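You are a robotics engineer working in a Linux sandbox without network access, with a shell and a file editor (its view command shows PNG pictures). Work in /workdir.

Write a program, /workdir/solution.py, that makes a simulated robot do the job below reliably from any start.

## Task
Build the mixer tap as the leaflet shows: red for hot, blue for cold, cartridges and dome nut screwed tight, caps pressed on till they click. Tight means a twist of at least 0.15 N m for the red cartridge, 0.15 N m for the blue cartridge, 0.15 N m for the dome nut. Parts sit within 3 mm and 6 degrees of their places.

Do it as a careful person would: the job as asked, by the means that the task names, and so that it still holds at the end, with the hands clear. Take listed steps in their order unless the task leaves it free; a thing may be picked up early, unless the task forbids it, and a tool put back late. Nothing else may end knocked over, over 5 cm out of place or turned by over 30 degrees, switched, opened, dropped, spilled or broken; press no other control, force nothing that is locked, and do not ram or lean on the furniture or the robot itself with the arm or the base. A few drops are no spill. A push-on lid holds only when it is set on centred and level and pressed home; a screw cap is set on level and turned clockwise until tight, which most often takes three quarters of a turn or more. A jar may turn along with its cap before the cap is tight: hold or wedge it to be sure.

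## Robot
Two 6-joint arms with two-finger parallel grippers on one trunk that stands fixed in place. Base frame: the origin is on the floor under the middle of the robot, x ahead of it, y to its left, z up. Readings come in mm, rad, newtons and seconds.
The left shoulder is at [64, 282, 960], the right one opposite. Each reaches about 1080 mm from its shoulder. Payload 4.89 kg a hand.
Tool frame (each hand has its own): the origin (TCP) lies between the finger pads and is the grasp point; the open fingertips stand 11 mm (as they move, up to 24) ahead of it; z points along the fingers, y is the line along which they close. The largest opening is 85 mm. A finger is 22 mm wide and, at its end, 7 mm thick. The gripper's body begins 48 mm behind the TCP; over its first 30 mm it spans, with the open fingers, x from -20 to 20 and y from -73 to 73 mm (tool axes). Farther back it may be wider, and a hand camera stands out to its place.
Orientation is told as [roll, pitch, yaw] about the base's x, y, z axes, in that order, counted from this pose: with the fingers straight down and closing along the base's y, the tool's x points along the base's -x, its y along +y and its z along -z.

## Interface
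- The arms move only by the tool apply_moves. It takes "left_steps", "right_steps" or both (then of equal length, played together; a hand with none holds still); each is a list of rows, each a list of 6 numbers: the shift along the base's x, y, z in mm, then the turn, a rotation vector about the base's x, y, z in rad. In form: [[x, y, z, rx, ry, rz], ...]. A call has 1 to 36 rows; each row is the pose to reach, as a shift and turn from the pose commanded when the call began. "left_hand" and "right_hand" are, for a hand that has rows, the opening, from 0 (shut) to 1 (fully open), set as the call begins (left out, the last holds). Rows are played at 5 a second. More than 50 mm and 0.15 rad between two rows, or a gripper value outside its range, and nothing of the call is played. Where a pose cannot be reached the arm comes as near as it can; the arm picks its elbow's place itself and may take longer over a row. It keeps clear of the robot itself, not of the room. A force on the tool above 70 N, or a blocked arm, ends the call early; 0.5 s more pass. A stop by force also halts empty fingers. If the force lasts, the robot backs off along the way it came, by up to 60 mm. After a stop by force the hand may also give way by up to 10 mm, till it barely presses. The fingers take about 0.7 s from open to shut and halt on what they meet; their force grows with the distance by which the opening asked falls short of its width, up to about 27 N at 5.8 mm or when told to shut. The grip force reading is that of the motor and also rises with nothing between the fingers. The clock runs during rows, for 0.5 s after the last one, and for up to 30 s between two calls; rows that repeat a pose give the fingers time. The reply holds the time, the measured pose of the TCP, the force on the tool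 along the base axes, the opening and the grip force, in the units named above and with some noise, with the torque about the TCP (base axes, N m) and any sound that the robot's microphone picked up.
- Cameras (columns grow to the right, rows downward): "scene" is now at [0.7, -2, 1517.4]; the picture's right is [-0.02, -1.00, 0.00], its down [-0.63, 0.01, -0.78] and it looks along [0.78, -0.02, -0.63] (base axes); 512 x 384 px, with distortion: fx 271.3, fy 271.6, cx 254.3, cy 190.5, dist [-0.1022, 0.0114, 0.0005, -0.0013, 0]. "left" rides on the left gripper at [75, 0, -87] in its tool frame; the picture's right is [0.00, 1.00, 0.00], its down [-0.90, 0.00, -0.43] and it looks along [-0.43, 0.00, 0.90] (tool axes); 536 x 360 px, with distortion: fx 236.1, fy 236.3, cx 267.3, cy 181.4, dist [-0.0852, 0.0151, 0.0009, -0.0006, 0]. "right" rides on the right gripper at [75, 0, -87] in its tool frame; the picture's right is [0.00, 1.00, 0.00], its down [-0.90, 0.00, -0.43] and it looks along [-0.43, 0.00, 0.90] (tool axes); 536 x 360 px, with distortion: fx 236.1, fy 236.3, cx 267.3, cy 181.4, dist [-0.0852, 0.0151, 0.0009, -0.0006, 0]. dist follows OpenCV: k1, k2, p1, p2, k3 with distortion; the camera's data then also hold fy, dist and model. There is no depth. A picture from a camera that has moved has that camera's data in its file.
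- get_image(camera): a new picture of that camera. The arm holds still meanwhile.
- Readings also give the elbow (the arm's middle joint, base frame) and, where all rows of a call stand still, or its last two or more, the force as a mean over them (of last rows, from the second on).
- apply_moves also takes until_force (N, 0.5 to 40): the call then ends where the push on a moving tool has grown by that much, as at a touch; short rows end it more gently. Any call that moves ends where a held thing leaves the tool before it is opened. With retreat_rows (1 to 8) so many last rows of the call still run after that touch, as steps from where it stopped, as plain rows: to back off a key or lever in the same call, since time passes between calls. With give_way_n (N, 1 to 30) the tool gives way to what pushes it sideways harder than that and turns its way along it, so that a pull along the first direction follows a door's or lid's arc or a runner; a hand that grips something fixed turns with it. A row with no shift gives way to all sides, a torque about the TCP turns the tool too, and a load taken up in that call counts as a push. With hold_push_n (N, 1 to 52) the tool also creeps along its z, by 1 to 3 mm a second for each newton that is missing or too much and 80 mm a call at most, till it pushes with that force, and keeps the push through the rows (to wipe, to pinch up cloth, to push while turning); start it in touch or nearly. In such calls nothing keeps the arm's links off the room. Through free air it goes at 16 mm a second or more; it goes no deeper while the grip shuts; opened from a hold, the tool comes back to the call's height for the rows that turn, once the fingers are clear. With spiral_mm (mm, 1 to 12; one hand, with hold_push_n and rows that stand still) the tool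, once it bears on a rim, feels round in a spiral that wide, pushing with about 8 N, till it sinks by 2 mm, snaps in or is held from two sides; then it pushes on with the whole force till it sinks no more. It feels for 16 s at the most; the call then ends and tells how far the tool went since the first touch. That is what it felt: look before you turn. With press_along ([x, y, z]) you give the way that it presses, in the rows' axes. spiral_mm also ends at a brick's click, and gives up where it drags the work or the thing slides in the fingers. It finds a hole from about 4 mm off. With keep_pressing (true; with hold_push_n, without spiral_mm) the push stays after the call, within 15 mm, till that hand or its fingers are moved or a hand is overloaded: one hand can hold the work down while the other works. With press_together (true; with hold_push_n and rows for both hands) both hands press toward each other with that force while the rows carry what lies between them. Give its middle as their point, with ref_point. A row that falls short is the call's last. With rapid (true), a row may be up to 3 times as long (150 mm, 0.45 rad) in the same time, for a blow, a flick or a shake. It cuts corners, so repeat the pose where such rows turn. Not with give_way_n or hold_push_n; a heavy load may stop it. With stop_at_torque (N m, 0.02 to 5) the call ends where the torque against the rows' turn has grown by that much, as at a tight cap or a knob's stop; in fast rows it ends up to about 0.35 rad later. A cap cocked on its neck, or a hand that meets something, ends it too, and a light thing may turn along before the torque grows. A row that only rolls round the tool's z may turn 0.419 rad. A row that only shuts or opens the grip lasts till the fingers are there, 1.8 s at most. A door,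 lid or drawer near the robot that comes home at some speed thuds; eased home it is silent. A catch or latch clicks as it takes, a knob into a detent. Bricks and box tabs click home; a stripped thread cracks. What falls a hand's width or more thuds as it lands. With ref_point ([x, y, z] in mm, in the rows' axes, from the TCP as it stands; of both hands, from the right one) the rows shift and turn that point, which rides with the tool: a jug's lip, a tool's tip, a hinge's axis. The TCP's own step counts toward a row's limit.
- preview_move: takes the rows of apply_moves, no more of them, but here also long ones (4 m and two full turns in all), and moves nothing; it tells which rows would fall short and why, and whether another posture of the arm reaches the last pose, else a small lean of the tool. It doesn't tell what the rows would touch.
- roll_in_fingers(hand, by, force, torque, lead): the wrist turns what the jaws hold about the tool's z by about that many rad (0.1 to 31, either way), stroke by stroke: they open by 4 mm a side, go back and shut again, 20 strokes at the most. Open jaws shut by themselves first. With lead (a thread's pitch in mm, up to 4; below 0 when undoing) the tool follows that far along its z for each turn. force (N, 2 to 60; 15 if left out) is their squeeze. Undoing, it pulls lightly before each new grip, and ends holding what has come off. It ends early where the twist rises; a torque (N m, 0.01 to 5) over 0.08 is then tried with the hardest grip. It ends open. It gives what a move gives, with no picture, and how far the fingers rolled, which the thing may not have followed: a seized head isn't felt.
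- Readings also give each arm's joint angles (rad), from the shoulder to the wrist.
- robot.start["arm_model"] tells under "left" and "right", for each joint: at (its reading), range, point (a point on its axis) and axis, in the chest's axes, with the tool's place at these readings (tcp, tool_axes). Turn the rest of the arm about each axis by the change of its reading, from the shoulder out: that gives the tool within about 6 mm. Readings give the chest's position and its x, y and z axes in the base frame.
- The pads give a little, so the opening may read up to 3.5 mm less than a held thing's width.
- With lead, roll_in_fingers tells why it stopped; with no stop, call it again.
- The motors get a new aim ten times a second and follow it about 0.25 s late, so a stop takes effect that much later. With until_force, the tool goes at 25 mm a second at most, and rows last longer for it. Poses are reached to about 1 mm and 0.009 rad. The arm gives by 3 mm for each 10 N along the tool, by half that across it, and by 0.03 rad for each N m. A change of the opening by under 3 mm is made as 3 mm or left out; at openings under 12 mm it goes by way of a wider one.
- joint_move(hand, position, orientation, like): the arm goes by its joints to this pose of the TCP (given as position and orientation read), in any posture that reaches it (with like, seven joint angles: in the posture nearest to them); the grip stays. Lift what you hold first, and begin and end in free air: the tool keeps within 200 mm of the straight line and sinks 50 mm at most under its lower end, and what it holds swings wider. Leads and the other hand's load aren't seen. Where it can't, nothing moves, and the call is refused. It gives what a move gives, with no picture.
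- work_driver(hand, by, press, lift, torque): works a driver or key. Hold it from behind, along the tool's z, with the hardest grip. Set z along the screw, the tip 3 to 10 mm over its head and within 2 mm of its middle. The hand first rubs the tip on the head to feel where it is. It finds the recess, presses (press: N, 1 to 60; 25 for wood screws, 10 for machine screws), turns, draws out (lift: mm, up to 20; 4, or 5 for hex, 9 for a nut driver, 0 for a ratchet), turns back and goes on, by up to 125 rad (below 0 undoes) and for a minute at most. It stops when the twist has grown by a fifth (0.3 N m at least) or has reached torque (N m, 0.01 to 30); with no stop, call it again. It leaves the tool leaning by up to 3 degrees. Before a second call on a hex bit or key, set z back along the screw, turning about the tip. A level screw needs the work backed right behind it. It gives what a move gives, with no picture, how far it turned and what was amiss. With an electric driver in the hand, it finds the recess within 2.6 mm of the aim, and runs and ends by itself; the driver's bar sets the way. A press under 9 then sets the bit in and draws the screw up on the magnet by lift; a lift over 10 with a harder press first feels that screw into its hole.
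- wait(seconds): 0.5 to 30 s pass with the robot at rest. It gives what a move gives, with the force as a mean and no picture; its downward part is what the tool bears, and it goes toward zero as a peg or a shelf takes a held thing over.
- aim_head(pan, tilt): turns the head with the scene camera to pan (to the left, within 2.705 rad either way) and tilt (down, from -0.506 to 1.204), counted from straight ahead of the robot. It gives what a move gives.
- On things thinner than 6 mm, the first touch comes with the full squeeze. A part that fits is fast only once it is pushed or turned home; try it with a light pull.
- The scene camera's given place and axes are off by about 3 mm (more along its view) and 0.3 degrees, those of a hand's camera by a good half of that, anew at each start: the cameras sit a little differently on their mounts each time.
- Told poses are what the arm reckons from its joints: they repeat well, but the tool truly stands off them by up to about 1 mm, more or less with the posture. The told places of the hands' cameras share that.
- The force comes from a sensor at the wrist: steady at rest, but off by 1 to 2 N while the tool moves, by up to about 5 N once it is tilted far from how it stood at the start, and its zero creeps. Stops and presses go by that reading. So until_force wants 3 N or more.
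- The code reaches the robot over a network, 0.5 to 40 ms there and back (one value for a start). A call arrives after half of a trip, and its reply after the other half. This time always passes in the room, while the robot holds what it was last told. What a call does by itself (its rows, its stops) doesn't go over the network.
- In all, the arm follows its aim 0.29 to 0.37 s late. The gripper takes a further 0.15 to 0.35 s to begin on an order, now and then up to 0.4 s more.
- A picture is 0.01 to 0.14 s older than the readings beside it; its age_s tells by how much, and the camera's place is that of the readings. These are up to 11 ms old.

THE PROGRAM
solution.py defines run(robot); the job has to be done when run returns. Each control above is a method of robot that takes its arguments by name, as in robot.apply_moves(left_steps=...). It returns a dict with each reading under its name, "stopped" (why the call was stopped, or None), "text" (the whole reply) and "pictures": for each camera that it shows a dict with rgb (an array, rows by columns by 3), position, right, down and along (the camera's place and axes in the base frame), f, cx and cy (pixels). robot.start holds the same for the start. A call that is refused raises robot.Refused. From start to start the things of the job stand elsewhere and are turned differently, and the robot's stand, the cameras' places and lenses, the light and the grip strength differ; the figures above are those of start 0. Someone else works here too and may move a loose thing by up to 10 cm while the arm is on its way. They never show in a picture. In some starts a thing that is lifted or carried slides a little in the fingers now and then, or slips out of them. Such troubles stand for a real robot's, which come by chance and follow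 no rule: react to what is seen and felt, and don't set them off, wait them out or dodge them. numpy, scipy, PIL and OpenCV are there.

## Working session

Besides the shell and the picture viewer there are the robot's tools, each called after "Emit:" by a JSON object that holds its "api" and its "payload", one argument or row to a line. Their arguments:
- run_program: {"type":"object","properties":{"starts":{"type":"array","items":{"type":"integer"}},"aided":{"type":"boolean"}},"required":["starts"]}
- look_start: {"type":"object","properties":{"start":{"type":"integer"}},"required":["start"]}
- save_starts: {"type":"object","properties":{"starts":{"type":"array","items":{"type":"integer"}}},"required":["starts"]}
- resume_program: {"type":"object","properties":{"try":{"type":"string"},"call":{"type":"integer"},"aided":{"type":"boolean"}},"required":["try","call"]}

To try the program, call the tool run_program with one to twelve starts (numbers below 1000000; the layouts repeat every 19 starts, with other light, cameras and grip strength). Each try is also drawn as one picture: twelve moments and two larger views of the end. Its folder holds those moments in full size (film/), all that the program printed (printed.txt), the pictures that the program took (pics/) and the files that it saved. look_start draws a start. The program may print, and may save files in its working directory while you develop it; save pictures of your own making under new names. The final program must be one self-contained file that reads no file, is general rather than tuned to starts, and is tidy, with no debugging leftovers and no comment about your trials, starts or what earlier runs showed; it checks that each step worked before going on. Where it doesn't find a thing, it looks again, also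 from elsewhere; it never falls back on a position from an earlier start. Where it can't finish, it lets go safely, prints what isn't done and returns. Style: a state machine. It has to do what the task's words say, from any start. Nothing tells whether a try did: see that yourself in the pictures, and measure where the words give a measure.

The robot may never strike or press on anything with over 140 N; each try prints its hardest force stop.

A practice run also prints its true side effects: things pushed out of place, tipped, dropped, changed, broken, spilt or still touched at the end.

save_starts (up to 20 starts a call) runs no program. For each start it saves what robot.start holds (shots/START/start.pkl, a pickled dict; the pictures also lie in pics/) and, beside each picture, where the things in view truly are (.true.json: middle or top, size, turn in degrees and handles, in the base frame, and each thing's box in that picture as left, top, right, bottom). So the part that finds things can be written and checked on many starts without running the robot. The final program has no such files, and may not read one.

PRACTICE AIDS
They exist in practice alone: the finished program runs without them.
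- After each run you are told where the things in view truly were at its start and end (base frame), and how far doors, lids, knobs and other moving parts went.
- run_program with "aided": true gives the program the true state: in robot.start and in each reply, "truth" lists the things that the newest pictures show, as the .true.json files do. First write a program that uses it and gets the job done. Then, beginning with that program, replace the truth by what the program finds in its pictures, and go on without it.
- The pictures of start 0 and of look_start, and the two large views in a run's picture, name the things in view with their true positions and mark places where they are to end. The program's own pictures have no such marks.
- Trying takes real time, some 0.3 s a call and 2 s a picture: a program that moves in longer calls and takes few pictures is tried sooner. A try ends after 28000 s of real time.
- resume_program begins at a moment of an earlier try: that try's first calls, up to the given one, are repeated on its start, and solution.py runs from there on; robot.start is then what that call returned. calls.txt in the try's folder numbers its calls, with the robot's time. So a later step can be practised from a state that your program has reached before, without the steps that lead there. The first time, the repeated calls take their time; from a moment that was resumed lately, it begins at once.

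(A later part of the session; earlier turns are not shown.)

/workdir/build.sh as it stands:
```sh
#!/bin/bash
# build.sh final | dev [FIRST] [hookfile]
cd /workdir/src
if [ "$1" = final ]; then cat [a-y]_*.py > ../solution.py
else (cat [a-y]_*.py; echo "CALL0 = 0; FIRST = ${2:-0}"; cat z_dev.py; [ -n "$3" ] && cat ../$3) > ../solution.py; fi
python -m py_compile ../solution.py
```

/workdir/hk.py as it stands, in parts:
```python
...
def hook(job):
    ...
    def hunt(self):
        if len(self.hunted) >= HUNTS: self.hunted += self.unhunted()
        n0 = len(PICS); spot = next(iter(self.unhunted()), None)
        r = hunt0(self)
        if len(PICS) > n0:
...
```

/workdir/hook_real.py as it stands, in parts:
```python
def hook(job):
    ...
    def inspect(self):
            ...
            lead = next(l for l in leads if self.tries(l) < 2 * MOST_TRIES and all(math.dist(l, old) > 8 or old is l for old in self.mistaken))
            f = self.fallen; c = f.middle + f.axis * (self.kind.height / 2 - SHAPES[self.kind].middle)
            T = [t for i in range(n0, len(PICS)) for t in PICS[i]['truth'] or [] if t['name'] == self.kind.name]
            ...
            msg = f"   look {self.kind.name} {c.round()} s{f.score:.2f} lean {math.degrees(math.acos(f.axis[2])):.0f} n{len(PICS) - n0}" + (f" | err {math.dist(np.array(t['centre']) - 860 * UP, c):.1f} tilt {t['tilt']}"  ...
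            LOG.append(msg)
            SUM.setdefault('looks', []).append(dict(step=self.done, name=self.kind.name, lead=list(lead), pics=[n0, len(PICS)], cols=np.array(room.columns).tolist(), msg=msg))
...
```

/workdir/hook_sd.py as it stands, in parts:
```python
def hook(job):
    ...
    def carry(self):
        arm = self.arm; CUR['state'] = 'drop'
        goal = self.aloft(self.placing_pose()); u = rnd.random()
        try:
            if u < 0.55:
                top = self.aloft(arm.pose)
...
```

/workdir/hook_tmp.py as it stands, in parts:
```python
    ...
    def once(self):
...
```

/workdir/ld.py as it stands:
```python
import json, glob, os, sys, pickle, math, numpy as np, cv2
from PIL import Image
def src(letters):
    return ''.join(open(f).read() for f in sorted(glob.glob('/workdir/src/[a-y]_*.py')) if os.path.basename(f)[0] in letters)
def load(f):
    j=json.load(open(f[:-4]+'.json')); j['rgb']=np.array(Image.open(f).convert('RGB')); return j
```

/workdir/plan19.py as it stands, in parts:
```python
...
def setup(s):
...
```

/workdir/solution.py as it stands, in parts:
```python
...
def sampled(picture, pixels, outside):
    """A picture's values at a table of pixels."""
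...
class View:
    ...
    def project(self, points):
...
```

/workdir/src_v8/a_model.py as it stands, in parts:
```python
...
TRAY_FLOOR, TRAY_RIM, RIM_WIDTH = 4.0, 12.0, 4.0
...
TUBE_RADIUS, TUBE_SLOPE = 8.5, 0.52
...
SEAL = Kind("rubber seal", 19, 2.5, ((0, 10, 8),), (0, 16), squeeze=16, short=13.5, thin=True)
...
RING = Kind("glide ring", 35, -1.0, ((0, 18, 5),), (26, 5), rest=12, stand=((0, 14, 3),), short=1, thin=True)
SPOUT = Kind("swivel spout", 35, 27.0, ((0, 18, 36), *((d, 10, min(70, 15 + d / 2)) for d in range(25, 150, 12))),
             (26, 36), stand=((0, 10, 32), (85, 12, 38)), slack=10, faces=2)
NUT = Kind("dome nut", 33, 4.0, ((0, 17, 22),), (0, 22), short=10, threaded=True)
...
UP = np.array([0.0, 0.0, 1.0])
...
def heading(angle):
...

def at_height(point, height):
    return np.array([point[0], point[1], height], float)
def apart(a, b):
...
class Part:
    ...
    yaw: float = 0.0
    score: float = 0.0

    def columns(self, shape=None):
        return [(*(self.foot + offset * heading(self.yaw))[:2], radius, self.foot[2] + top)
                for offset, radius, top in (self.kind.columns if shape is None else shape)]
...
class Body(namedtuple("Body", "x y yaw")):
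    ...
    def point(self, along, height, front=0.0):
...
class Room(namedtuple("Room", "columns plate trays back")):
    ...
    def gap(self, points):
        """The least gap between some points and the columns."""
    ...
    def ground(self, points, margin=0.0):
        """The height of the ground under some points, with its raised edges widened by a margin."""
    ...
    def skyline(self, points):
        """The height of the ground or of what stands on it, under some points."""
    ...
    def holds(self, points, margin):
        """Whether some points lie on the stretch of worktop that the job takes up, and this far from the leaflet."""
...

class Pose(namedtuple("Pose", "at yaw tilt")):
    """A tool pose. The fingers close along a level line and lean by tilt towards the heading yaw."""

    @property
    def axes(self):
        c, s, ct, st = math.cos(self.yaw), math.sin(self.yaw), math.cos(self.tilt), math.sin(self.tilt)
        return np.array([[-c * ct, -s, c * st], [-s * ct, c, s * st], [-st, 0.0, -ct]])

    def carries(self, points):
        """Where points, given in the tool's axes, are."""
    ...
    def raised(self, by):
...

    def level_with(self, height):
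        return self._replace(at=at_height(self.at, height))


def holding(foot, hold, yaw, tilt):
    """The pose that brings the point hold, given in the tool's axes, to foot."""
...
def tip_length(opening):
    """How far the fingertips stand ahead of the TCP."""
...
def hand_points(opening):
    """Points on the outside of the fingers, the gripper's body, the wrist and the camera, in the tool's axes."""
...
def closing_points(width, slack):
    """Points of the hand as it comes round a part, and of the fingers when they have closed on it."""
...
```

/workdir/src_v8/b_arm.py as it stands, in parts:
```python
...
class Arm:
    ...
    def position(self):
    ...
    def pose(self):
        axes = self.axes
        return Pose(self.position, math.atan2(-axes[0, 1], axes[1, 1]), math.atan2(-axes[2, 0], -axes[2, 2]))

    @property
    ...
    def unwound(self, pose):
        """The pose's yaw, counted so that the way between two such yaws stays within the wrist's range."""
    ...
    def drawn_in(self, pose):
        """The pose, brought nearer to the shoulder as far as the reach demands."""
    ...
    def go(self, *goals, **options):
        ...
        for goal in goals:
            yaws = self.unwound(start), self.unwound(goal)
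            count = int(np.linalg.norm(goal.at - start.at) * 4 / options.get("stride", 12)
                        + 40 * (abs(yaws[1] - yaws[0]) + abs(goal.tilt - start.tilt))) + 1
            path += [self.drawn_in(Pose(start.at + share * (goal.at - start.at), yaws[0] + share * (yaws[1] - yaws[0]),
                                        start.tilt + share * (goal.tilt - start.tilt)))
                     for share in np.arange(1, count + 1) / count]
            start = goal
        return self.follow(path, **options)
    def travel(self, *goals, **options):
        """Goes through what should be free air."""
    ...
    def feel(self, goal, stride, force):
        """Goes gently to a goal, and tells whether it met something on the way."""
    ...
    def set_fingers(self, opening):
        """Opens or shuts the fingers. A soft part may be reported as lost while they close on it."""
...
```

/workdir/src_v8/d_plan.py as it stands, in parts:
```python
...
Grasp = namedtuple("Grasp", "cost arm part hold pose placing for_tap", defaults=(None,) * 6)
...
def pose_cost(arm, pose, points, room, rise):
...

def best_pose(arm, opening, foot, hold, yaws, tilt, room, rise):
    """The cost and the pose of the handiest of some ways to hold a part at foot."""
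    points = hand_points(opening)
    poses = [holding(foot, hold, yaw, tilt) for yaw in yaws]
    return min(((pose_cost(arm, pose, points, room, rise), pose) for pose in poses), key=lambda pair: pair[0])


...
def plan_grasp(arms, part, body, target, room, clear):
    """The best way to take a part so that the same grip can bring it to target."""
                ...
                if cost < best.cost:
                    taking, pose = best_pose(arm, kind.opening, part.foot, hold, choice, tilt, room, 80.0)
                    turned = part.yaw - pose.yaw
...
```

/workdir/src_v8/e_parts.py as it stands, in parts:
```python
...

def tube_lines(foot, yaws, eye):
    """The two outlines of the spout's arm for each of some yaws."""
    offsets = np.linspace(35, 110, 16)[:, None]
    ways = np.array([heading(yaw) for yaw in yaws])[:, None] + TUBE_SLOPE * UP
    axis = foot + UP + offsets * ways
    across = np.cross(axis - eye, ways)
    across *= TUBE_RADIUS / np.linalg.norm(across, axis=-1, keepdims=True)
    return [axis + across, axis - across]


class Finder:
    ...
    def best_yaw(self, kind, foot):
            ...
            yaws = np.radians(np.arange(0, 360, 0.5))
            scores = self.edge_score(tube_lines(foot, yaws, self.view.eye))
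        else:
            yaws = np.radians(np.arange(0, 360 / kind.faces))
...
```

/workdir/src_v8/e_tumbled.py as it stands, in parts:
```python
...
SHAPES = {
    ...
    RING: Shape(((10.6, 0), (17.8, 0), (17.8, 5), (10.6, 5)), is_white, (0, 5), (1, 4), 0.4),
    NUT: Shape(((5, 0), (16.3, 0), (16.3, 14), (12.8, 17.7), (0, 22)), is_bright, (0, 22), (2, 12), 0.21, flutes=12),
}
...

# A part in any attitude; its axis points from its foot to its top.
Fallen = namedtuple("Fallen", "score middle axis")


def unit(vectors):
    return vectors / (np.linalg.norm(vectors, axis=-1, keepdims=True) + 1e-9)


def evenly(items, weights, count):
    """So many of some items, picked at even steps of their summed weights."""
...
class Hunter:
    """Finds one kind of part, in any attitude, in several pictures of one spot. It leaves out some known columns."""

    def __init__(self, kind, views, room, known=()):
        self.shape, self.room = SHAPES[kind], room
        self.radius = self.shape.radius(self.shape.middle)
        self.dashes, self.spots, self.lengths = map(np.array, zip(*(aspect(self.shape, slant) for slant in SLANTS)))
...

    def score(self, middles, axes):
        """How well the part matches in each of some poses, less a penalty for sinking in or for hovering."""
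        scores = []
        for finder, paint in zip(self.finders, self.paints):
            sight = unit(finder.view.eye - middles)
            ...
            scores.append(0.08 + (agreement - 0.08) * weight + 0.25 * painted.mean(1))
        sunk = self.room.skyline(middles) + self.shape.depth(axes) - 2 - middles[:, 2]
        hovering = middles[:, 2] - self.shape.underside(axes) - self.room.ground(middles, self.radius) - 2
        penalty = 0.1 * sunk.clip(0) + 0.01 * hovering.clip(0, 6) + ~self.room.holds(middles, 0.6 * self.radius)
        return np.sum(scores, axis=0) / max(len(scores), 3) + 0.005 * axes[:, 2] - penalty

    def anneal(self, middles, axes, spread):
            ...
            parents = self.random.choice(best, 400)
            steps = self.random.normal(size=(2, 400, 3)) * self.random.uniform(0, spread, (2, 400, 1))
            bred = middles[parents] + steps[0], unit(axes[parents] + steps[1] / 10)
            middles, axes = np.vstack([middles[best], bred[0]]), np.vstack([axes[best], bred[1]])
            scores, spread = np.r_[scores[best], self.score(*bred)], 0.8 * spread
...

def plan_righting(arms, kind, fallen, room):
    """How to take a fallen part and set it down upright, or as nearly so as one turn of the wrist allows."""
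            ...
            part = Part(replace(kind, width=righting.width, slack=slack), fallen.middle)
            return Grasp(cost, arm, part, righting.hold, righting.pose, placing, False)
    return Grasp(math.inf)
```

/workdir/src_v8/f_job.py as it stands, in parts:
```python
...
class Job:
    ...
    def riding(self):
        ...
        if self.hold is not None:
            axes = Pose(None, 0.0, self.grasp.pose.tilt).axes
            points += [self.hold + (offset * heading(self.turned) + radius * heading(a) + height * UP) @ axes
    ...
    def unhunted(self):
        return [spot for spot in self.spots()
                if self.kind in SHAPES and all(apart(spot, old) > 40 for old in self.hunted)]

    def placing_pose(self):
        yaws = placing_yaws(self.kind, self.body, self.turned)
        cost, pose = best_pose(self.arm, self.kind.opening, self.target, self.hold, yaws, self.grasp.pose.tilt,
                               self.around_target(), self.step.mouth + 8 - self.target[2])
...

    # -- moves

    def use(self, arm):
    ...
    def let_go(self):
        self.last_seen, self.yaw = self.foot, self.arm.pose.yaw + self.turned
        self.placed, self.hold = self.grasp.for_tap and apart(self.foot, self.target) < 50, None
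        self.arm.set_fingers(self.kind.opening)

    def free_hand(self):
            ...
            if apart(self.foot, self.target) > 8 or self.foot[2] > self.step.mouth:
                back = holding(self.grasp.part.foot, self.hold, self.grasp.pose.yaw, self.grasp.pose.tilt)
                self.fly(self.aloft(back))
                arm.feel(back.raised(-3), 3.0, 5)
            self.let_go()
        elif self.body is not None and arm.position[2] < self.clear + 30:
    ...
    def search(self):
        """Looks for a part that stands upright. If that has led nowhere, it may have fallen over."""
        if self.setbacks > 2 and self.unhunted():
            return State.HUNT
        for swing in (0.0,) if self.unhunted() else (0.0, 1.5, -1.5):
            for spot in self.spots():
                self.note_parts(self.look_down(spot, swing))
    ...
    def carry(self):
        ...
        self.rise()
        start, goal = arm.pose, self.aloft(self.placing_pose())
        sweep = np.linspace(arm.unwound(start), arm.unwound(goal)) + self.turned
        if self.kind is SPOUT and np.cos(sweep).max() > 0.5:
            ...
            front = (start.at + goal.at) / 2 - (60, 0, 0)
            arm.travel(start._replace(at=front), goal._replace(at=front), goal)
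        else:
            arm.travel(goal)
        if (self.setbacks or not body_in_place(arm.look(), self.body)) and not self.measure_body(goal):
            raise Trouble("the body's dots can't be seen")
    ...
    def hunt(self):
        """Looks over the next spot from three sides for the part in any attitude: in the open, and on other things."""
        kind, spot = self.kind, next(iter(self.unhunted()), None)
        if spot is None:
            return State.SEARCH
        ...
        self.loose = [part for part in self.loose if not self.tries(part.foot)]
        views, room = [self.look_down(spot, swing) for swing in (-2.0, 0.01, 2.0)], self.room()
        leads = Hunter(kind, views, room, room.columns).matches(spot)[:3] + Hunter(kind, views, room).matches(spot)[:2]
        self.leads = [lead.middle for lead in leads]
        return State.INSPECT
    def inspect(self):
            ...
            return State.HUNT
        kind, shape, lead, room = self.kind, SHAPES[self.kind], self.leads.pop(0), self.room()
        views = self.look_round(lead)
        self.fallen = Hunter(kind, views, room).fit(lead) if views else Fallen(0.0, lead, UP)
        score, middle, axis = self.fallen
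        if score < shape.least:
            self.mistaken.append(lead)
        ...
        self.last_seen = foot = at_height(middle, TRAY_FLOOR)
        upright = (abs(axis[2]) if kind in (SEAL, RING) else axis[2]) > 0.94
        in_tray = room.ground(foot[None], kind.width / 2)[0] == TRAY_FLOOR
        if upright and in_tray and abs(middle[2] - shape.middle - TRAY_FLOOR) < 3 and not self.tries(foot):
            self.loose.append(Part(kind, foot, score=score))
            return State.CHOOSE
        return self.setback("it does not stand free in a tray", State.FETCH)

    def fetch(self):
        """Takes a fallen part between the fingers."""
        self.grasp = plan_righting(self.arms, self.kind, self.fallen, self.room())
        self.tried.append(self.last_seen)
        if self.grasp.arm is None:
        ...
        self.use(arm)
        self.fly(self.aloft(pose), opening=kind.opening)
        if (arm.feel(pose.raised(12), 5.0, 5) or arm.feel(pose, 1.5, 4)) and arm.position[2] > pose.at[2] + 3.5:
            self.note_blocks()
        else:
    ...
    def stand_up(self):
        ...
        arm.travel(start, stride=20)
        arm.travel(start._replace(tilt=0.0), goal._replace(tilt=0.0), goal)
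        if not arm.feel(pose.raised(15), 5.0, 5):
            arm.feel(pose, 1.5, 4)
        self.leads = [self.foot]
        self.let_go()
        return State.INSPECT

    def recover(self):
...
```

```bash
cd /workdir; cat sub.py; python - <<'E'
from sub import sub
sub('a_model.py','''class Pose(namedtuple("Pose", "at yaw tilt")):
    """A tool pose. The fingers close along a level line and lean by tilt towards the heading yaw."""

    @property
    def axes(self):
        c, s, ct, st = math.cos(self.yaw), math.sin(self.yaw), math.cos(self.tilt), math.sin(self.tilt)
        return np.array([[-c * ct, -s, c * st], [-s * ct, c, s * st], [-st, 0.0, -ct]])
''','''class Pose(namedtuple("Pose", "at yaw tilt bank", defaults=(0.0,))):
    """A tool pose. The fingers lean by tilt towards the heading yaw, and close along a line that slopes by bank."""

    @classmethod
    def of(cls, at, axes):
        return cls(at, math.atan2(-axes[0, 1], axes[1, 1]), math.atan2(-axes[2, 0], -axes[2, 2]), math.asin(axes[2, 1]))

    @property
    def axes(self):
        (c, ct, cb), (s, st, sb) = map(math.cos, self[1:]), map(math.sin, self[1:])
        return np.array([[-c * ct - s * sb * st, -s * cb, c * st - s * sb * ct],
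                         [-s * ct + c * sb * st, c * cb, s * st + c * sb * ct],
                         [-cb * st, sb, -cb * ct]])
''')
sub('a_model.py','''    def level_with(self, height):
        return self._replace(at=at_height(self.at, height))
''','''    def backed(self, by):
        """The pose, moved up as steeply as it can be without moving along the line of closing."""
        return self._replace(at=self._replace(tilt=0.0).carries(-by * UP))

    def level_with(self, height):
        return self._replace(at=at_height(self.at, height))

    def plumb(self):
        return Pose(self.at, self.yaw, 0.0)

    def turned(self, pivot, turn):
        return Pose.of(pivot + turn @ (self.at - pivot), turn @ self.axes)
''')
sub('a_model.py','''    score: float = 0.0

    def columns(self, shape''','''    score: float = 0.0
    lean: np.ndarray = None     # the turn about its foot by which it is out of upright

    def columns(self, shape''')
sub('b_arm.py','''        axes = self.axes
        return Pose(self.position, math.atan2(-axes[0, 1], axes[1, 1]), math.atan2(-axes[2, 0], -axes[2, 2]))
''','''        return Pose.of(self.position, self.axes)
''')
sub('b_arm.py','''            yaws = self.unwound(start), self.unwound(goal)
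            count = int(np.linalg.norm(goal.at - start.at) * 4 / options.get("stride", 12)
                        + 40 * (abs(yaws[1] - yaws[0]) + abs(goal.tilt - start.tilt))) + 1
            path += [self.drawn_in(Pose(start.at + share * (goal.at - start.at), yaws[0] + share * (yaws[1] - yaws[0]),
                                        start.tilt + share * (goal.tilt - start.tilt)))
                     for share in np.arange(1, count + 1) / count]
''','''            first, last = (np.array([self.unwound(pose), pose.tilt, pose.bank]) for pose in (start, goal))
            count = int(math.dist(start.at, goal.at) * 4 / options.get("stride", 12) + 40 * abs(last - first).sum()) + 1
            path += [self.drawn_in(Pose(start.at + share * (goal.at - start.at), *(first + share * (last - first))))
                     for share in np.arange(1, count + 1) / count]
''')
sub('d_plan.py','''def best_pose(arm, opening, foot, hold, yaws, tilt, room, rise):''','''def best_pose(arm, opening, foot, hold, yaws, tilt, room, rise, lean=None):''')
sub('d_plan.py','''    poses = [holding(foot, hold, yaw, tilt) for yaw in yaws]
''','''    poses = [holding(foot, hold, yaw, tilt) for yaw in yaws]
    poses = poses if lean is None else [pose.turned(foot, lean) for pose in poses]
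''')
sub('d_plan.py','''choice, tilt, room, 80.0)''','''choice, tilt, room, 80.0, part.lean)''')
sub('e_parts.py','''def tube_lines(foot, yaws, eye):
    """The two outlines of the spout's arm for each of some yaws."""
    offsets = np.linspace(35, 110, 16)[:, None]
    ways = np.array([heading(yaw) for yaw in yaws])[:, None] + TUBE_SLOPE * UP
    axis = foot + UP + offsets * ways
    across = np.cross(axis - eye, ways)
    across *= TUBE_RADIUS / np.linalg.norm(across, axis=-1, keepdims=True)
    return [axis + across, axis - across]
''','''def tube_lines(courses, eye):
    """The two outlines of the spout's arm for each of some courses that it may take."""
    across = TUBE_RADIUS * unit(np.cross(courses - eye, np.gradient(courses, axis=1)))
    return [courses + across, courses - across]
''')
sub('e_parts.py','''            scores = self.edge_score(tube_lines(foot, yaws, self.view.eye))
''','''            ways = np.array([heading(yaw) for yaw in yaws])[:, None] + TUBE_SLOPE * UP
            scores = self.edge_score(tube_lines(foot + UP + np.linspace(35, 110, 16)[:, None] * ways, self.view.eye))
''')
sub('e_tumbled.py','''def unit(vectors):
    return vectors / (np.linalg.norm(vectors, axis=-1, keepdims=True) + 1e-9)


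''','')
sub('a_model.py','''def at_height(point, height):''','''def unit(vectors):
    return vectors / (np.linalg.norm(vectors, axis=-1, keepdims=True) + 1e-9)


def at_height(point, height):''')
sub('e_tumbled.py','''    NUT: Shape(''','''    SPOUT: Shape(((11.8, 0), (17.6, 0), (17.6, 36), (11.8, 36)), is_greyish, (0, 36), (28, 34), 0.28),
    NUT: Shape(''')
sub('e_tumbled.py','''# A part in any attitude; its axis points from its foot to its top.
Fallen = namedtuple("Fallen", "score middle axis")
''','''# A part in any attitude; its axis points from its foot to its top. The spout's whole turn is told as well.
Fallen = namedtuple("Fallen", "score middle axis turn", defaults=(None,))
''')
sub('e_tumbled.py','''It leaves out some known columns."""

''','''It leaves out some known columns."""

    lever = 10.0    # the shift that counts as much as a unit change of attitude

''')
sub('e_tumbled.py','''    def score(self, middles, axes):
        """How well the part matches in each of some poses, less a penalty for sinking in or for hovering."""
        scores = []
''','''    def likeness(self, middles, axes):
        """How well the part matches each picture, in each of some poses."""
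        scores = []
''')
sub('e_tumbled.py','''        sunk = self.room.skyline(middles)''','''        return np.array(scores)

    def score(self, middles, axes):
        """How well the part matches in each of some poses, less a penalty for sinking in or for hovering."""
        sunk = self.room.skyline(middles)''')
sub('e_tumbled.py','''        return np.sum(scores, axis=0) / max(len(scores), 3) + 0.005 * axes[:, 2] - penalty
''','''        return self.likeness(middles, axes).sum(0) / max(len(self.finders), 3) + 0.005 * axes[:, 2] - penalty
''')
sub('e_tumbled.py','''            steps = self.random.normal(size=(2, 400, 3)) * self.random.uniform(0, spread, (2, 400, 1))
            bred = middles[parents] + steps[0], unit(axes[parents] + steps[1] / 10)
''','''            steps = self.random.normal(size=(2, 400, axes.shape[1])) * self.random.uniform(0, spread, (2, 400, 1))
            bred = middles[parents] + steps[0, :, :3], unit(axes[parents] + steps[1] / self.lever)
''')
sub('e_tumbled.py','''            righting.hold, righting.pose''' if False else '''def plan_righting(''','''def plan_righting(''')
open('src/e_wspout.py','w').write('''
# ---------------------------------------------------------------- a spout that has fallen


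# The spout's own axes start in the middle of its hub; x points along its arm and z to its top.
ARM_BENDS = np.array([(18, 0, -1), (38, 0, 2), (108, 0, 39), (116, 0, 41), (124, 0, 38), (141.5, 0, 16)])
ARM_COURSE = np.array([np.interp(np.linspace(18, 141.5, 40), ARM_BENDS[:, 0], along) for along in ARM_BENDS.T]).T
ARM_MIDDLE, ARM_WAY = np.array([70.0, 0.0, 19.0]), unit(np.array([1.0, 0.0, TUBE_SLOPE]))
ARM = replace(SPOUT, width=2 * TUBE_RADIUS)
STANDING_PITCH = math.radians(13.5)     # when it stands free on its hub and its outlet
GUESSES = 4000


class SpoutHunter(Hunter):
    """Finds the spout. While it searches, a pose is told by the middle of the arm and a quaternion."""

    lever = 60.0

    def score(self, middles, turns):
        turns = Rotation.from_quat(turns).as_matrix()
        hubs = middles - turns @ ARM_MIDDLE
        courses = hubs[:, None] + ARM_COURSE @ turns.transpose(0, 2, 1)
        scores = self.likeness(hubs, turns[..., 2]) + [
            finder.edge_score(tube_lines(courses, finder.view.eye))
            + 0.25 * sampled(paint, finder.view.project(courses), 0.0).mean(1)
            for finder, paint in zip(self.finders, self.paints)]
        sunk = (self.room.ground(courses) + TUBE_RADIUS - 3 - courses[..., 2]).max(1)
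        return scores.sum(0) / max(2 * len(scores), 6) - 0.025 * sunk.clip(0) - ~self.room.holds(hubs, 10)

    def swung(self, point, pivots):
        """Poses with the arm about level, in which points of the spout lie near a point."""
        angles = self.random.uniform((-math.pi, -0.2, -math.pi), (math.pi, 0.5, math.pi), (GUESSES, 3))
        turns = Rotation.from_euler("xyz", angles)
        return point + 3 * self.random.normal(size=(GUESSES, 3)) + turns.apply(ARM_MIDDLE - pivots), turns.as_quat()

    def slid(self, match):
        """Poses in which the arm runs along the same line as in a match, one way or the other."""
        turn, (rolls, shifts) = Rotation.from_quat(match.axis), self.random.uniform(-1, 1, (2, GUESSES, 1)) * ARM_WAY
        flips = Rotation.from_euler("y", self.random.choice((0, math.pi), (GUESSES, 1)))
        middles = match.middle + turn.apply(50 * shifts) + self.random.normal(size=(GUESSES, 3))
        return middles, (turn * Rotation.from_rotvec(math.pi * rolls) * flips).as_quat()

    def fit(self, site):
        """The best match that has its hub or its arm near a point."""
        pivots = self.random.choice(np.vstack([ARM_COURSE, np.zeros((20, 3))]), GUESSES)
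        best = self.anneal(*self.swung(site, pivots), 4.0)
        for keep_hub in (False, True, False, True, False):
            hub = best.middle - Rotation.from_quat(best.axis).apply(ARM_MIDDLE)
            other = self.anneal(*(self.swung(hub, 0) if keep_hub else self.slid(best)), 3.5)
            best = max(best, other, key=lambda match: match.score)
        turn = Rotation.from_quat(best.axis)
        return Fallen(best.score, best.middle - turn.apply(ARM_MIDDLE), turn.apply(UP), turn)


def leaning_spout(fallen):
    """A fallen spout as a part that leans."""
    yaw = fallen.turn.as_euler("xyz")[2]
    lean = (fallen.turn * Rotation.from_euler("z", -yaw)).as_matrix()
    return Part(SPOUT, fallen.middle - SHAPES[SPOUT].middle * fallen.axis, yaw, fallen.score, lean)


def arm_grips(arms, fallen, room):
    """The ways to take a fallen spout by the straight stretch of its arm."""
    way, points = fallen.turn.apply(ARM_WAY), closing_points(ARM.width, ARM.slack)
    yaws, banks = math.atan2(way[1], way[0]) + np.array([0, math.pi]), np.radians(np.arange(-30, 31, 5))
    for arm, along, yaw, tilt, bank in product(arms, range(-15, 26, 10), yaws, np.radians((0, 15, 30)), banks):
        spot = Pose(fallen.middle + fallen.turn.apply(ARM_MIDDLE) + along * way, yaw, tilt, bank)
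        pose = spot._replace(at=spot.carries((5 - tip_length(ARM.width)) * UP))
        cost = pose_cost(arm, pose, points, room, 100.0) + 10 * tilt
        if cost < math.inf:
            yield Grasp(cost, arm, Part(ARM, fallen.middle), (fallen.middle - pose.at) @ pose.axes, pose, None, False)


def standing_places(room):
    """The clear stretches in the trays on which the spout could stand, as its hub's place and its yaw."""
    for tray, across, along, turn in product(room.trays, (65, 45, 0), (-20, 20), (0, math.pi)):
        way = heading(tray.yaw + turn)
        hub = tray.at + across * heading(tray.yaw + math.pi / 2) + (along - ARM_MIDDLE[0]) * way
        if room.gap(hub + ARM_COURSE[:, :1] * way) > 20 and room.gap(hub[None]) > 30:
            yield hub, tray.yaw + turn


def plan_spout_righting(arms, fallen, room):
    """How to take the spout by its arm and set it down, with as little of its roll left as may be.

    A hand that leans far points away from the robot, so that its wrist hangs out over the worktop's edge.
    """
    grips, points = list(arm_grips(arms, fallen, room)), hand_points(SPOUT.opening)
    roll = fallen.turn.as_euler("xyz")[0]
    for left in (*np.arange(0, roll, math.copysign(0.1, roll)), roll):
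        best = Grasp(math.inf)
        for hub, yaw in standing_places(room):
            goal = Rotation.from_euler("xyz", (left, STANDING_PITCH, yaw))
            turn, height = (goal * fallen.turn.inv()).as_matrix(), SHAPES[SPOUT].underside(goal.apply([UP]))[0]
            for grip in grips:
                pose = grip.pose.turned(fallen.middle, turn)
                pose = pose._replace(at=pose.at + hub + height * UP - fallen.middle)
                if pose.axes[0, 2] > -0.4 and abs(pose.bank) < -STEEPEST_TILT:
                    cost = grip.cost + pose_cost(grip.arm, pose, points, room, 170.0) + apart(hub, fallen.middle) / 30
                    best = min(best, grip._replace(cost=cost, placing=pose), key=lambda grasp: grasp.cost)
        if best.arm is not None:
            break
    return best
''')
sub('f_job.py','''            axes = Pose(None, 0.0, self.grasp.pose.tilt).axes''','''            axes = Pose(None, 0.0, self.grasp.placing.tilt).axes''')
sub('f_job.py','''        return [spot for spot in self.spots()
                if self.kind in SHAPES and all(apart(spot, old) > 40 for old in self.hunted)]
''','''        return [spot for spot in self.spots() if all(apart(spot, old) > 40 for old in self.hunted)]

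    def hunter(self, views, known=()):
        return (SpoutHunter if self.kind is SPOUT else Hunter)(self.kind, views, self.room(), known)
''')
sub('f_job.py','''self.hold, yaws, self.grasp.pose.tilt,''','''self.hold, yaws, self.grasp.placing.tilt,''')
sub('f_job.py','''                back = holding(self.grasp.part.foot, self.hold, self.grasp.pose.yaw, self.grasp.pose.tilt)
                self.fly(self.aloft(back))
                arm.feel(back.raised(-3), 3.0, 5)
''','''                self.fly(self.aloft(self.grasp.pose))
                arm.feel(self.grasp.pose.raised(-3), 3.0, 5)
''')
sub('f_job.py','''If that has led nowhere, it may have fallen over."""
        if self.setbacks > 2 and self.unhunted():''','''If that has led nowhere, it may have fallen over.

        A spout that leans looks upright from above, so it is hunted for at once.
        """
        if (self.setbacks > 2 or self.kind is SPOUT) and self.unhunted():''')
sub('f_job.py','''        start, goal = arm.pose, self.aloft(self.placing_pose())
''','''        goal = self.aloft(self.placing_pose())
        start = Pose(arm.position, arm.pose.yaw, goal.tilt)
''')
sub('f_job.py','''            arm.travel(start._replace(at=front), goal._replace(at=front), goal)
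        else:
            arm.travel(goal)
''','''            arm.travel(start, start._replace(at=front), goal._replace(at=front), goal)
        else:
            arm.travel(start, goal)
''')
sub('f_job.py','''        kind, spot = self.kind, next(iter(self.unhunted()), None)
''','''        spot = next(iter(self.unhunted()), None)
''')
sub('f_job.py','''        views, room = [self.look_down(spot, swing) for swing in (-2.0, 0.01, 2.0)], self.room()
        leads = Hunter(kind, views, room, room.columns).matches(spot)[:3] + Hunter(kind, views, room).matches(spot)[:2]
''','''        views = [self.look_down(spot, swing) for swing in (-2.0, 0.01, 2.0)]
        leads = self.hunter(views, self.room().columns).matches(spot)[:3] + self.hunter(views).matches(spot)[:2]
''')
sub('f_job.py','''        kind, shape, lead, room = self.kind, SHAPES[self.kind], self.leads.pop(0), self.room()
        views = self.look_round(lead)
        self.fallen = Hunter(kind, views, room).fit(lead) if views else Fallen(0.0, lead, UP)
        score, middle, axis = self.fallen
''','''        kind, shape, lead = self.kind, SHAPES[self.kind], self.leads.pop(0)
        views = self.look_round(lead)
        self.fallen = self.hunter(views).fit(lead) if views else Fallen(0.0, lead, UP)
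        score, middle, axis, _ = self.fallen
''')
sub('f_job.py','''        upright = (abs(axis[2]) if kind in (SEAL, RING) else axis[2]) > 0.94
        in_tray = room.ground(foot[None], kind.width / 2)[0] == TRAY_FLOOR
''','''        upright = kind is not SPOUT and (abs(axis[2]) if kind in (SEAL, RING) else axis[2]) > 0.94
        in_tray = self.room().ground(foot[None], kind.width / 2)[0] == TRAY_FLOOR
''')
sub('f_job.py','''self.setback("it does not stand free in a tray", State.FETCH)''','''self.setback("it is found out of its place", State.FETCH)''')
sub('f_job.py','''        self.grasp = plan_righting(self.arms, self.kind, self.fallen, self.room())
''','''        self.grasp = self.fetching_grasp()
''')
sub('f_job.py','''        self.fly(self.aloft(pose), opening=kind.opening)
        if (arm.feel(pose.raised(12), 5.0, 5) or arm.feel(pose, 1.5, 4)) and arm.position[2] > pose.at[2] + 3.5:
''','''        self.fly(self.aloft(pose.backed(16)), opening=kind.opening)
        stopped = arm.feel(pose.backed(16), 5.0, 5)
        if self.grasp.for_tap and not stopped:
            return State.GRIP
        if (stopped or arm.feel(pose, 1.5, 4)) and arm.position[2] > pose.at[2] + 3.5:
''')
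sub('f_job.py','''start._replace(tilt=0.0), goal._replace(tilt=0.0), goal)''','''start.plumb(), goal.plumb(), goal)''')
sub('f_job.py','''        self.leads = [self.foot]
        self.let_go()
''','''        self.leads = [self.foot]
        self.let_go()
        arm.feel(pose.backed(35), 4.0, 6)
''')
sub('f_job.py','''    # -- moves
''','''    def fetching_grasp(self):
        """How to take the fallen part. A spout that only leans can go straight to the tap."""
        arms, fallen, room = self.arms, self.fallen, self.room()
        if self.kind is not SPOUT:
            return plan_righting(arms, self.kind, fallen, room)
        direct = plan_grasp(arms, leaning_spout(fallen), self.body, self.target, room, self.clear)
        return direct if direct.arm is not None and fallen.axis[2] > 0.8 else plan_spout_righting(arms, fallen, room)

    # -- moves
''')
E
./build.sh final; awk 'length>120' solution.py; wc -l solution.py; cp final_v2.py solution.py
```

```text
def sub(path, old, new):
    path='/workdir/src/'+path
    s=open(path).read()
    assert s.count(old)==1, (path, s.count(old), old)
    open(path,'w').write(s.replace(old,new))
2148 solution.py
```

```bash
cd /workdir; export OMP_NUM_THREADS=1 OPENBLAS_NUM_THREADS=1; cat > t_sp6.py <<'E'
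from t_sp1 import *
import pickle
def show(f): return f"{f.score:.2f} {f.middle.round(1)} {f.turn.as_euler('xyz',degrees=True).round()}"
def centre(f): return f.middle+f.turn.apply([66,0,17])
if __name__=='__main__':
  for s in sys.argv[1:]:
    d,H,I,room=case(f'036_start{s}'); at=np.array(d['at']); c=np.array(d['t']['centre'])-860*UP
    t0=time.time(); M=SpoutHunter(SPOUT,H,room).matches(at); t1=time.time()
    print(s,show(M[0]),' '.join(f"{m.score:.2f}{'*' if math.dist(centre(m),c)<4.5 else '~' if math.dist(centre(m),c)<30 else ''}" for m in M),round(t1-t0))
    h=SpoutHunter(SPOUT,I,room); F=[h.fit(M[0].middle) for _ in range(3)]
    print('   close',show(F[0]),(centre(F[0])-c).round(1),' '.join(f"{m.score:.2f}{'*' if math.dist(centre(m),c)<4.5 else '~' if math.dist(centre(m),c)<30 else ''}" for m in F),round((time.time()-t1)/3),flush=True)
    pickle.dump(tuple(max(F,key=lambda f:f.score)),open(f'/tmp/sp_{s}.pkl','wb'))
E
python t_sp6.py 0 4 7 28 14 > /tmp/a.txt 2>&1 & python t_sp6.py 1 2 3 5 13 15 > /tmp/b.txt 2>&1; wait; cat /tmp/a.txt /tmp/b.txt | sed 's/np.float64//g'; cat plan19.py | head -40
```

```text
0 0.38 [ 846.3 -402.5   56.2] [ 8. 19. 92.] 0.38* 0.38* 0.38* 0.34~ 34
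   close 0.31 [ 846.4 -403.    55. ] [ 7. 20. 91.] [-0.2  0.8 -0.7] 0.31* 0.31* 0.31* 7
4 0.36 [ 784.  -480.7   57. ] [ 7. 21. 89.] 0.36* 0.36* 0.36* 0.36* 33
   close 0.34 [ 785.7 -480.6   55.3] [ 1. 19. 89.] [0.4 0.2 0.5] 0.34* 0.34* 0.34* 8
7 0.39 [ 737.3 -511.5   42.4] [-16.   7.  84.] 0.39~ 0.39* 0.39* 39
   close 0.43 [ 738.  -512.5   42. ] [-20.  11.  83.] [-1.1 -0.5 -0.4] 0.43* 0.43* 0.43* 8
28 0.44 [ 743.3 -319.8   55.8] [ 6. 19. 91.] 0.44* 0.44* 0.44* 0.40* 0.38~ 37
   close 0.41 [ 744.2 -319.8   56.1] [ 3. 20. 90.] [ 1.2 -1.   0.2] 0.41* 0.41* 0.41* 8
14 0.41 [ 844.  -308.6   23. ] [-1. -0. 89.] 0.41* 0.41* 0.41* 0.41* 0.41* 40
   close 0.39 [ 843.4 -309.1   21.8] [ 1.  0. 90.] [-1.6 -0.1 -0.3] 0.39* 0.38* 0.38* 8
1 0.36 [ 759.3 -169.1   25.8] [ 11.  15. 142.] 0.36* 0.36* 0.36* 0.25 0.24 0.24 0.24 36
   close 0.35 [ 758.5 -169.3   26.9] [ 12.  15. 142.] [-0.8  1.6 -0. ] 0.35* 0.35* 0.35* 8
2 0.39 [ 702.  -407.9   23.8] [-85.   2.  85.] 0.39* 0.39* 0.39* 0.39* 0.39* 36
   close 0.37 [ 703.2 -410.2   20.6] [-90.  -3.  85.] [ 0.8 -2.  -1.2] 0.37* 0.37* 0.37* 8
3 0.43 [ 776.  -123.8   25.4] [-105.   -1.  146.] 0.43* 0.43* 0.43* 0.27 0.27 0.27 0.25 0.24 44
   close 0.44 [ 776.3 -123.    26.1] [-110.   -3.  147.] [ 1.2 -0.9 -1.3] 0.44* 0.44* 0.44* 9
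5 0.45 [ 777.1 -397.1   26.1] [ 2. 13. 99.] 0.45* 0.44* 0.44* 0.44* 0.25 41
   close 0.39 [ 777.5 -397.    25.9] [ 1. 13. 98.] [1.  0.5 0.6] 0.39* 0.39* 0.39* 8
13 0.37 [ 746.1 -209.6   25.5] [ 59.  11. 141.] 0.37* 0.37* 0.25 0.25 0.25 40
   close 0.37 [ 746.1 -210.4   27.1] [ 62.  12. 142.] [ 1.5 -0.5  0.4] 0.37* 0.37* 0.37* 8
15 0.43 [ 758.3 -395.5   20.2] [-93.   1.  64.] 0.43* 0.43* 0.43* 0.43* 0.43* 0.43* 0.25 39
   close 0.38 [ 758.  -395.7   21.2] [-91.   3.  64.] [ 1.2  1.1 -0. ] 0.38* 0.38* 0.38* 8
from ld import *
exec(src('abcdef'))
import pickle,sys
from multiprocessing import Pool
KINDS = {k.name: k for k in (SEAL, RED_CARTRIDGE, BLUE_CARTRIDGE, COVER, HANDLE, RED_CAP, BLUE_CAP, RING, SPOUT, NUT)}
if len(sys.argv)>1: LEAFLET_FOOT=float(sys.argv[1])
def truth_parts(truth):
    out = []
    for t in truth or []:
        if t['name'] in KINDS:
            k = KINDS[t['name']]; y = math.radians(t.get('yaw', 0)); p = at_height(t['centre'], t['foot_top_z'][0] - 860)
            if k is SPOUT: y -= math.pi / 2; p -= 66 * heading(y); p[2] += 1
            if abs(p[2] - k.rest) < 2: p[2] = k.rest
            out.append(Part(k, p, y))
    return out
class R: pass
def setup(s):
    r=R(); r.start=pickle.load(open(f'/workdir/shots/{s}/start.pkl','rb'))
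    job=Job(r); job.body=find_body(View(r.start['pictures']['scene'],860))
    t=json.load(open(glob.glob(f'/workdir/shots/{s}/pics/*scene*.true.json')[0])); T= t if isinstance(t,list) else t['things']
    job.loose=truth_parts(T)
    g=np.mean([p.foot for p in job.loose if p.kind in (RED_CARTRIDGE,BLUE_CARTRIDGE)],0); t=min((p.foot for p in job.loose if p.kind is RING),key=lambda f:f[1])+[5,-11,0]
    job.trays=[Slab(at_height(c,4),math.pi/2,TRAY_LENGTH,TRAY_DEPTH) for c in (g,t)]
    job.stands=[c for p in job.loose for c in p.columns(p.kind.stand)]
    return job
def one(s):
    job=setup(s); out=[]
    for i in range(14):
        job.done=i
        g=min((plan_grasp(job.arms,p,job.body,job.target,job.room(p),job.clear) for p in job.candidates()),key=lambda g:g.cost)
        o=f"{g.arm.side[0]}{math.degrees(g.pose.tilt):.0f}" if g.arm else 'NONE'
        job.loose.remove(g.part); job.placed=True
        if job.kind.threaded:
            st=plan_strokes(job.arms,g.arm,job.kind,job.target,job.around_target()); o+=f"[{st.arm and st.arm.side[0]}{math.degrees(st.tilt):.0f},{st.first-st.last:.1f}]"; arm=st.arm
        else: arm=g.arm
        try: touching_pose(arm,job.body.point(job.step.place,job.step.seat+job.kind.gauge[1]),job.kind.gauge[0],ANY_YAW,job.around_target())
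        except Exception: o+='!TOUCH'
        job.placed=False; out.append(o)
    return f"{s:2} "+' '.join(out)
if __name__=='__main__':
```

```bash
cd /workdir; export OMP_NUM_THREADS=1 OPENBLAS_NUM_THREADS=1; cat > t_sp7.py <<'E'
import sys,time; args=sys.argv[1:]; sys.argv=sys.argv[:1]
from plan19 import *
def ready(s):
    job=setup(s%19); job.done=11
    rings=sorted((p for p in job.loose if p.kind is RING),key=lambda p:p.foot[1]); sp=next(p for p in job.loose if p.kind is SPOUT)
    job.loose=[rings[0]]+[p for p in job.loose if p.kind is NUT]
    return job,sp
def P(p): return f"{p.at.round()} {np.degrees(p[1:]).round()}"
def tell(job,f):
    job.fallen=f; t0=time.time(); g=job.fetching_grasp(); dt=time.time()-t0
    if g.arm is None: return f'NONE {dt:.1f}',None
    if g.for_tap: return f"{g.arm.side} tap {P(g.pose)} -> tilt {math.degrees(g.placing.tilt):.0f} {dt:.1f}s",None
    turn=Rotation.from_matrix(g.placing.axes@g.pose.axes.T)*f.turn; m=g.placing.carries(g.hold); e=turn.as_euler('xyz')
    if abs(e[0])<0.45: e[0]=0
    else: e[:2]=math.copysign(math.pi/2,e[0]),0.05; m[2]=21.6
    t2=Rotation.from_euler('xyz',e)
    return f"{g.arm.side} arm {P(g.pose)} -> {P(g.placing)} left {turn.as_euler('xyz',degrees=True).round()} {dt:.1f}s",Fallen(1,m,t2.apply(UP),t2)
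if __name__=='__main__':
  for s in map(int,args):
    job,sp=ready(s); f=Fallen(*pickle.load(open(f'/tmp/sp_{s}.pkl','rb'))); print(s,f.middle.round(),f.turn.as_euler('xyz',degrees=True).round())
    for _ in range(3):
        msg,f=tell(job,f); print('    ',msg)
        if f is None: break
E
python t_sp7.py 0 4 7 28 14 1 2 3 5 13 15
```

```text
0 [ 846. -403.   55.] [ 7. 20. 91.]
     right tap [ 850. -392.   85.] [  1.  -7. -20.] -> tilt 0 0.0s
4 [ 786. -481.   55.] [ 1. 19. 89.]
     right tap [ 787. -470.   85.] [ -1.  -1. -19.] -> tilt 0 0.0s
7 [ 738. -512.   42.] [-20.  11.  84.]
     right tap [ 728. -506.   71.] [174. -20.  11.] -> tilt 0 0.0s
28 [ 744. -320.   56.] [ 3. 20. 90.]
     right tap [ 746. -309.   86.] [ -0.  -3. -20.] -> tilt 0 0.0s
14 [ 843. -309.   22.] [ 1.  0. 90.]
     right tap [ 837. -309.   53.] [ 0. 17. -0.] -> tilt 18 0.0s
1 [ 759. -169.   27.] [ 12.  15. 142.]
     right tap [ 756. -159.   57.] [ 52. -12. -15.] -> tilt 0 0.0s
2 [ 703. -410.   21.] [-90.  -3.  85.]
     right arm [ 682. -343.   40.] [293.  15.  30.] -> [ 627. -346.   42.] [112.  -1. -42.] left [-17.  14. -90.] 0.2s
     right tap [ 634. -281.   58.] [-0. -0. 14.] -> tilt 0 0.0s
3 [ 776. -123.   26.] [-110.   -3.  147.]
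     right arm [ 682. -105.   37.] [353.   0.  30.] -> [ 666. -231.   44.] [112. -22. -55.] left [-23.  14. -90.] 0.7s
     left tap [ 668. -143.   59.] [-0.  5. 14.] -> tilt 5 0.0s
5 [ 778. -397.   26.] [ 0. 13. 98.]
     right tap [ 777. -390.   57.] [  8.  -0. -13.] -> tilt 0 0.0s
13 [ 746. -210.   27.] [ 62.  12. 142.]
     left arm [ 694. -129.   41.] [298.   0. -15.] -> [ 712. -237.   47.] [-104.  -18.   43.] left [-0. 13. 90.] 0.4s
     right tap [ 721. -324.   56.] [ -0.  10. -13.] -> tilt 10 0.0s
15 [ 758. -396.   21.] [-91.   2.  64.]
     right arm [ 763. -340.   36.] [ 92.   0. -25.] -> [ 685. -314.   41.] [-71.  15.  36.] left [-29.  14. -90.] 0.2s
     right arm [ 723. -342.   35.] [118.  15.  15.] -> [ 684. -348.   43.] [116.  -9. -55.] left [-17.  14. -90.] 0.2s
     right tap [ 691. -264.   58.] [-0.  0. 14.] -> tilt 0 0.0s
```

```bash
cd /workdir; export OMP_NUM_THREADS=1 OPENBLAS_NUM_THREADS=1; python - <<'E'
from sub import sub
sub('f_job.py','''apart(self.foot, self.target) < 50, None
        self.arm.set_fingers(self.kind.opening)''','''apart(self.foot, self.target) < 50, None
        self.arm.set_fingers(self.grasp.part.kind.width + self.kind.slack)''')
sub('e_wspout.py','hand_points(SPOUT.opening)','hand_points(ARM.opening)')
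E
python t_sp7.py 2 3 13 15
cat > t_sp8.py <<'E'
from t_sp7 import *
rng=np.random.default_rng(int(args[0])); from collections import Counter; C=Counter()
for n in range(60):
    s=int(rng.integers(19)); job,sp=ready(s); room=job.room()
    while True:
        roll=rng.choice([0,90,-90])+rng.normal()*6; pitch=13.5 if abs(roll)<40 else 3+rng.normal()*2
        f=rng.random()**2; m=sp.foot*(1-f)+job.body.point(0,0,60)*f+rng.normal(size=3)*25
        t=Rotation.from_euler('xyz',[roll,pitch,90+90*f+rng.normal()*25],degrees=True)
        c=m+t.apply(ARM_COURSE); hub=m+np.array([17*heading(a) for a in range(6)])
        m[2]=room.ground(hub).max()+SHAPES[SPOUT].underside(t.apply([UP]))[0]; c=m+t.apply(ARM_COURSE)
        if room.gap(c-8*UP)>7 and room.gap((m-15*UP)[None])>20 and (c[:,2]-7>room.ground(c)).all() and room.holds(m[None],20)[0] and room.holds(c[15:16],0)[0]: break
    f=Fallen(1,m,t.apply(UP),t); seq=[]; msgs=[]
    for _ in range(4):
        msg,f2=tell(job,f); seq.append(msg.split()[1] if 'NONE' not in msg else 'NONE'); msgs.append(msg)
        if f2 is None: break
        f=f2
    C[' '.join(seq)]+=1
    if seq[-1]!='tap': print(s,m.round(),t.as_euler('xyz',degrees=True).round(),msgs)
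print(C)
E
python t_sp8.py 1 > /tmp/a.txt 2>&1 & python t_sp8.py 2 > /tmp/b.txt 2>&1; wait; cat /tmp/a.txt /tmp/b.txt | cut -c1-400
```

```text
2 [ 703. -410.   21.] [-90.  -3.  85.]
     right arm [ 682. -343.   40.] [293.  15.  30.] -> [ 618. -345.   37.] [116. -12. -58.] left [  0.  14. -90.] 0.2s
     right tap [ 634. -281.   56.] [-0. -0. 14.] -> tilt 0 0.0s
3 [ 776. -123.   26.] [-110.   -3.  147.]
     right arm [ 692. -107.   38.] [353.   0.  30.] -> [ 684. -222.   42.] [112. -22. -55.] left [-23.  14. -90.] 0.6s
     left tap [ 688. -143.   59.] [-0.  5. 14.] -> tilt 5 0.0s
13 [ 746. -210.   27.] [ 62.  12. 142.]
     left arm [ 694. -129.   41.] [298.   0. -15.] -> [ 712. -237.   47.] [-104.  -18.   43.] left [-0. 13. 90.] 0.4s
     right tap [ 721. -324.   56.] [ -0.  10. -13.] -> tilt 10 0.0s
15 [ 758. -396.   21.] [-91.   2.  64.]
     right arm [ 762. -340.   35.] [ 92.   0. -30.] -> [ 679. -313.   37.] [-72.  21.  47.] left [-11.  14. -90.] 0.2s
     right tap [ 691. -264.   57.] [-0. -0. 14.] -> tilt 0 0.0s
15 [ 816. -408.   23.] [-85.   4.  41.] ['NONE 0.1']
18 [ 879. -368.   31.] [94.  5. 83.] ['NONE 0.1']
Counter({'arm tap': 45, 'tap': 10, 'arm arm tap': 3, 'NONE': 2})
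12 [ 828. -349.   22.] [88.  2. 85.] ['NONE 0.2']
Counter({'arm tap': 44, 'tap': 14, 'NONE': 1, 'arm arm tap': 1})
```

```bash
cd /workdir; sed -i 's/f = self.fallen; c = f.middle + f.axis \* (self.kind.height \/ 2 - SHAPES\[self.kind\].middle)/f = self.fallen; c = f.middle + (f.turn.apply([66, 0, 17]) if f.turn is not None else f.axis * (self.kind.height \/ 2 - SHAPES[self.kind].middle))/' hook_real.py
sed -i 's/            LOG.append(msg)/            LOG.append(msg + (f" {f.turn.as_euler('"'xyz'"', degrees=True).round()}" if f.turn is not None else ""))/' hook_real.py
(echo "SEED=37; DROPS={11:1}; HUNTS=3"; cat hook_real.py) > hook_tmp.py; ./build.sh dev 0 hook_tmp.py; grep -n "LOG.append(msg" solution.py; cat rs.py
```

```text
2271:            LOG.append(msg + (f" {f.turn.as_euler('xyz', degrees=True).round()}" if f.turn is not None else ""))
import json,glob,sys,re,numpy as np
for d in sorted(glob.glob(f'/workdir/runs/{sys.argv[1]}*')):
    S=json.load(open(d+'/sum.json')); print(d[-6:],'gauge',' '.join(f'{g:.1f}' for g in S['gauge'][2:]),'| spiral',S['spiral'],S['other'])
    L=open(d+'/log.txt').read().split('\n'); P=json.load(open(d+'/pics.json'))
    for i,l in enumerate(L):
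        if 'closer look' in l or 'not where it was' in l:
            n=int([x for x in L[:i] if 'pic #' in x][-1].split('#')[1].split()[0]); name=l.split(', ')[1].split(':')[0]
            nxt=next(x for x in L[i:] if x.startswith(('   left yaw','   right yaw')))
            print('    ',name,'was',[np.round(f).tolist() for k,f,y,s in P[str(n)]['loose'] if k==name],'taken at',nxt.split('foot')[1])
```

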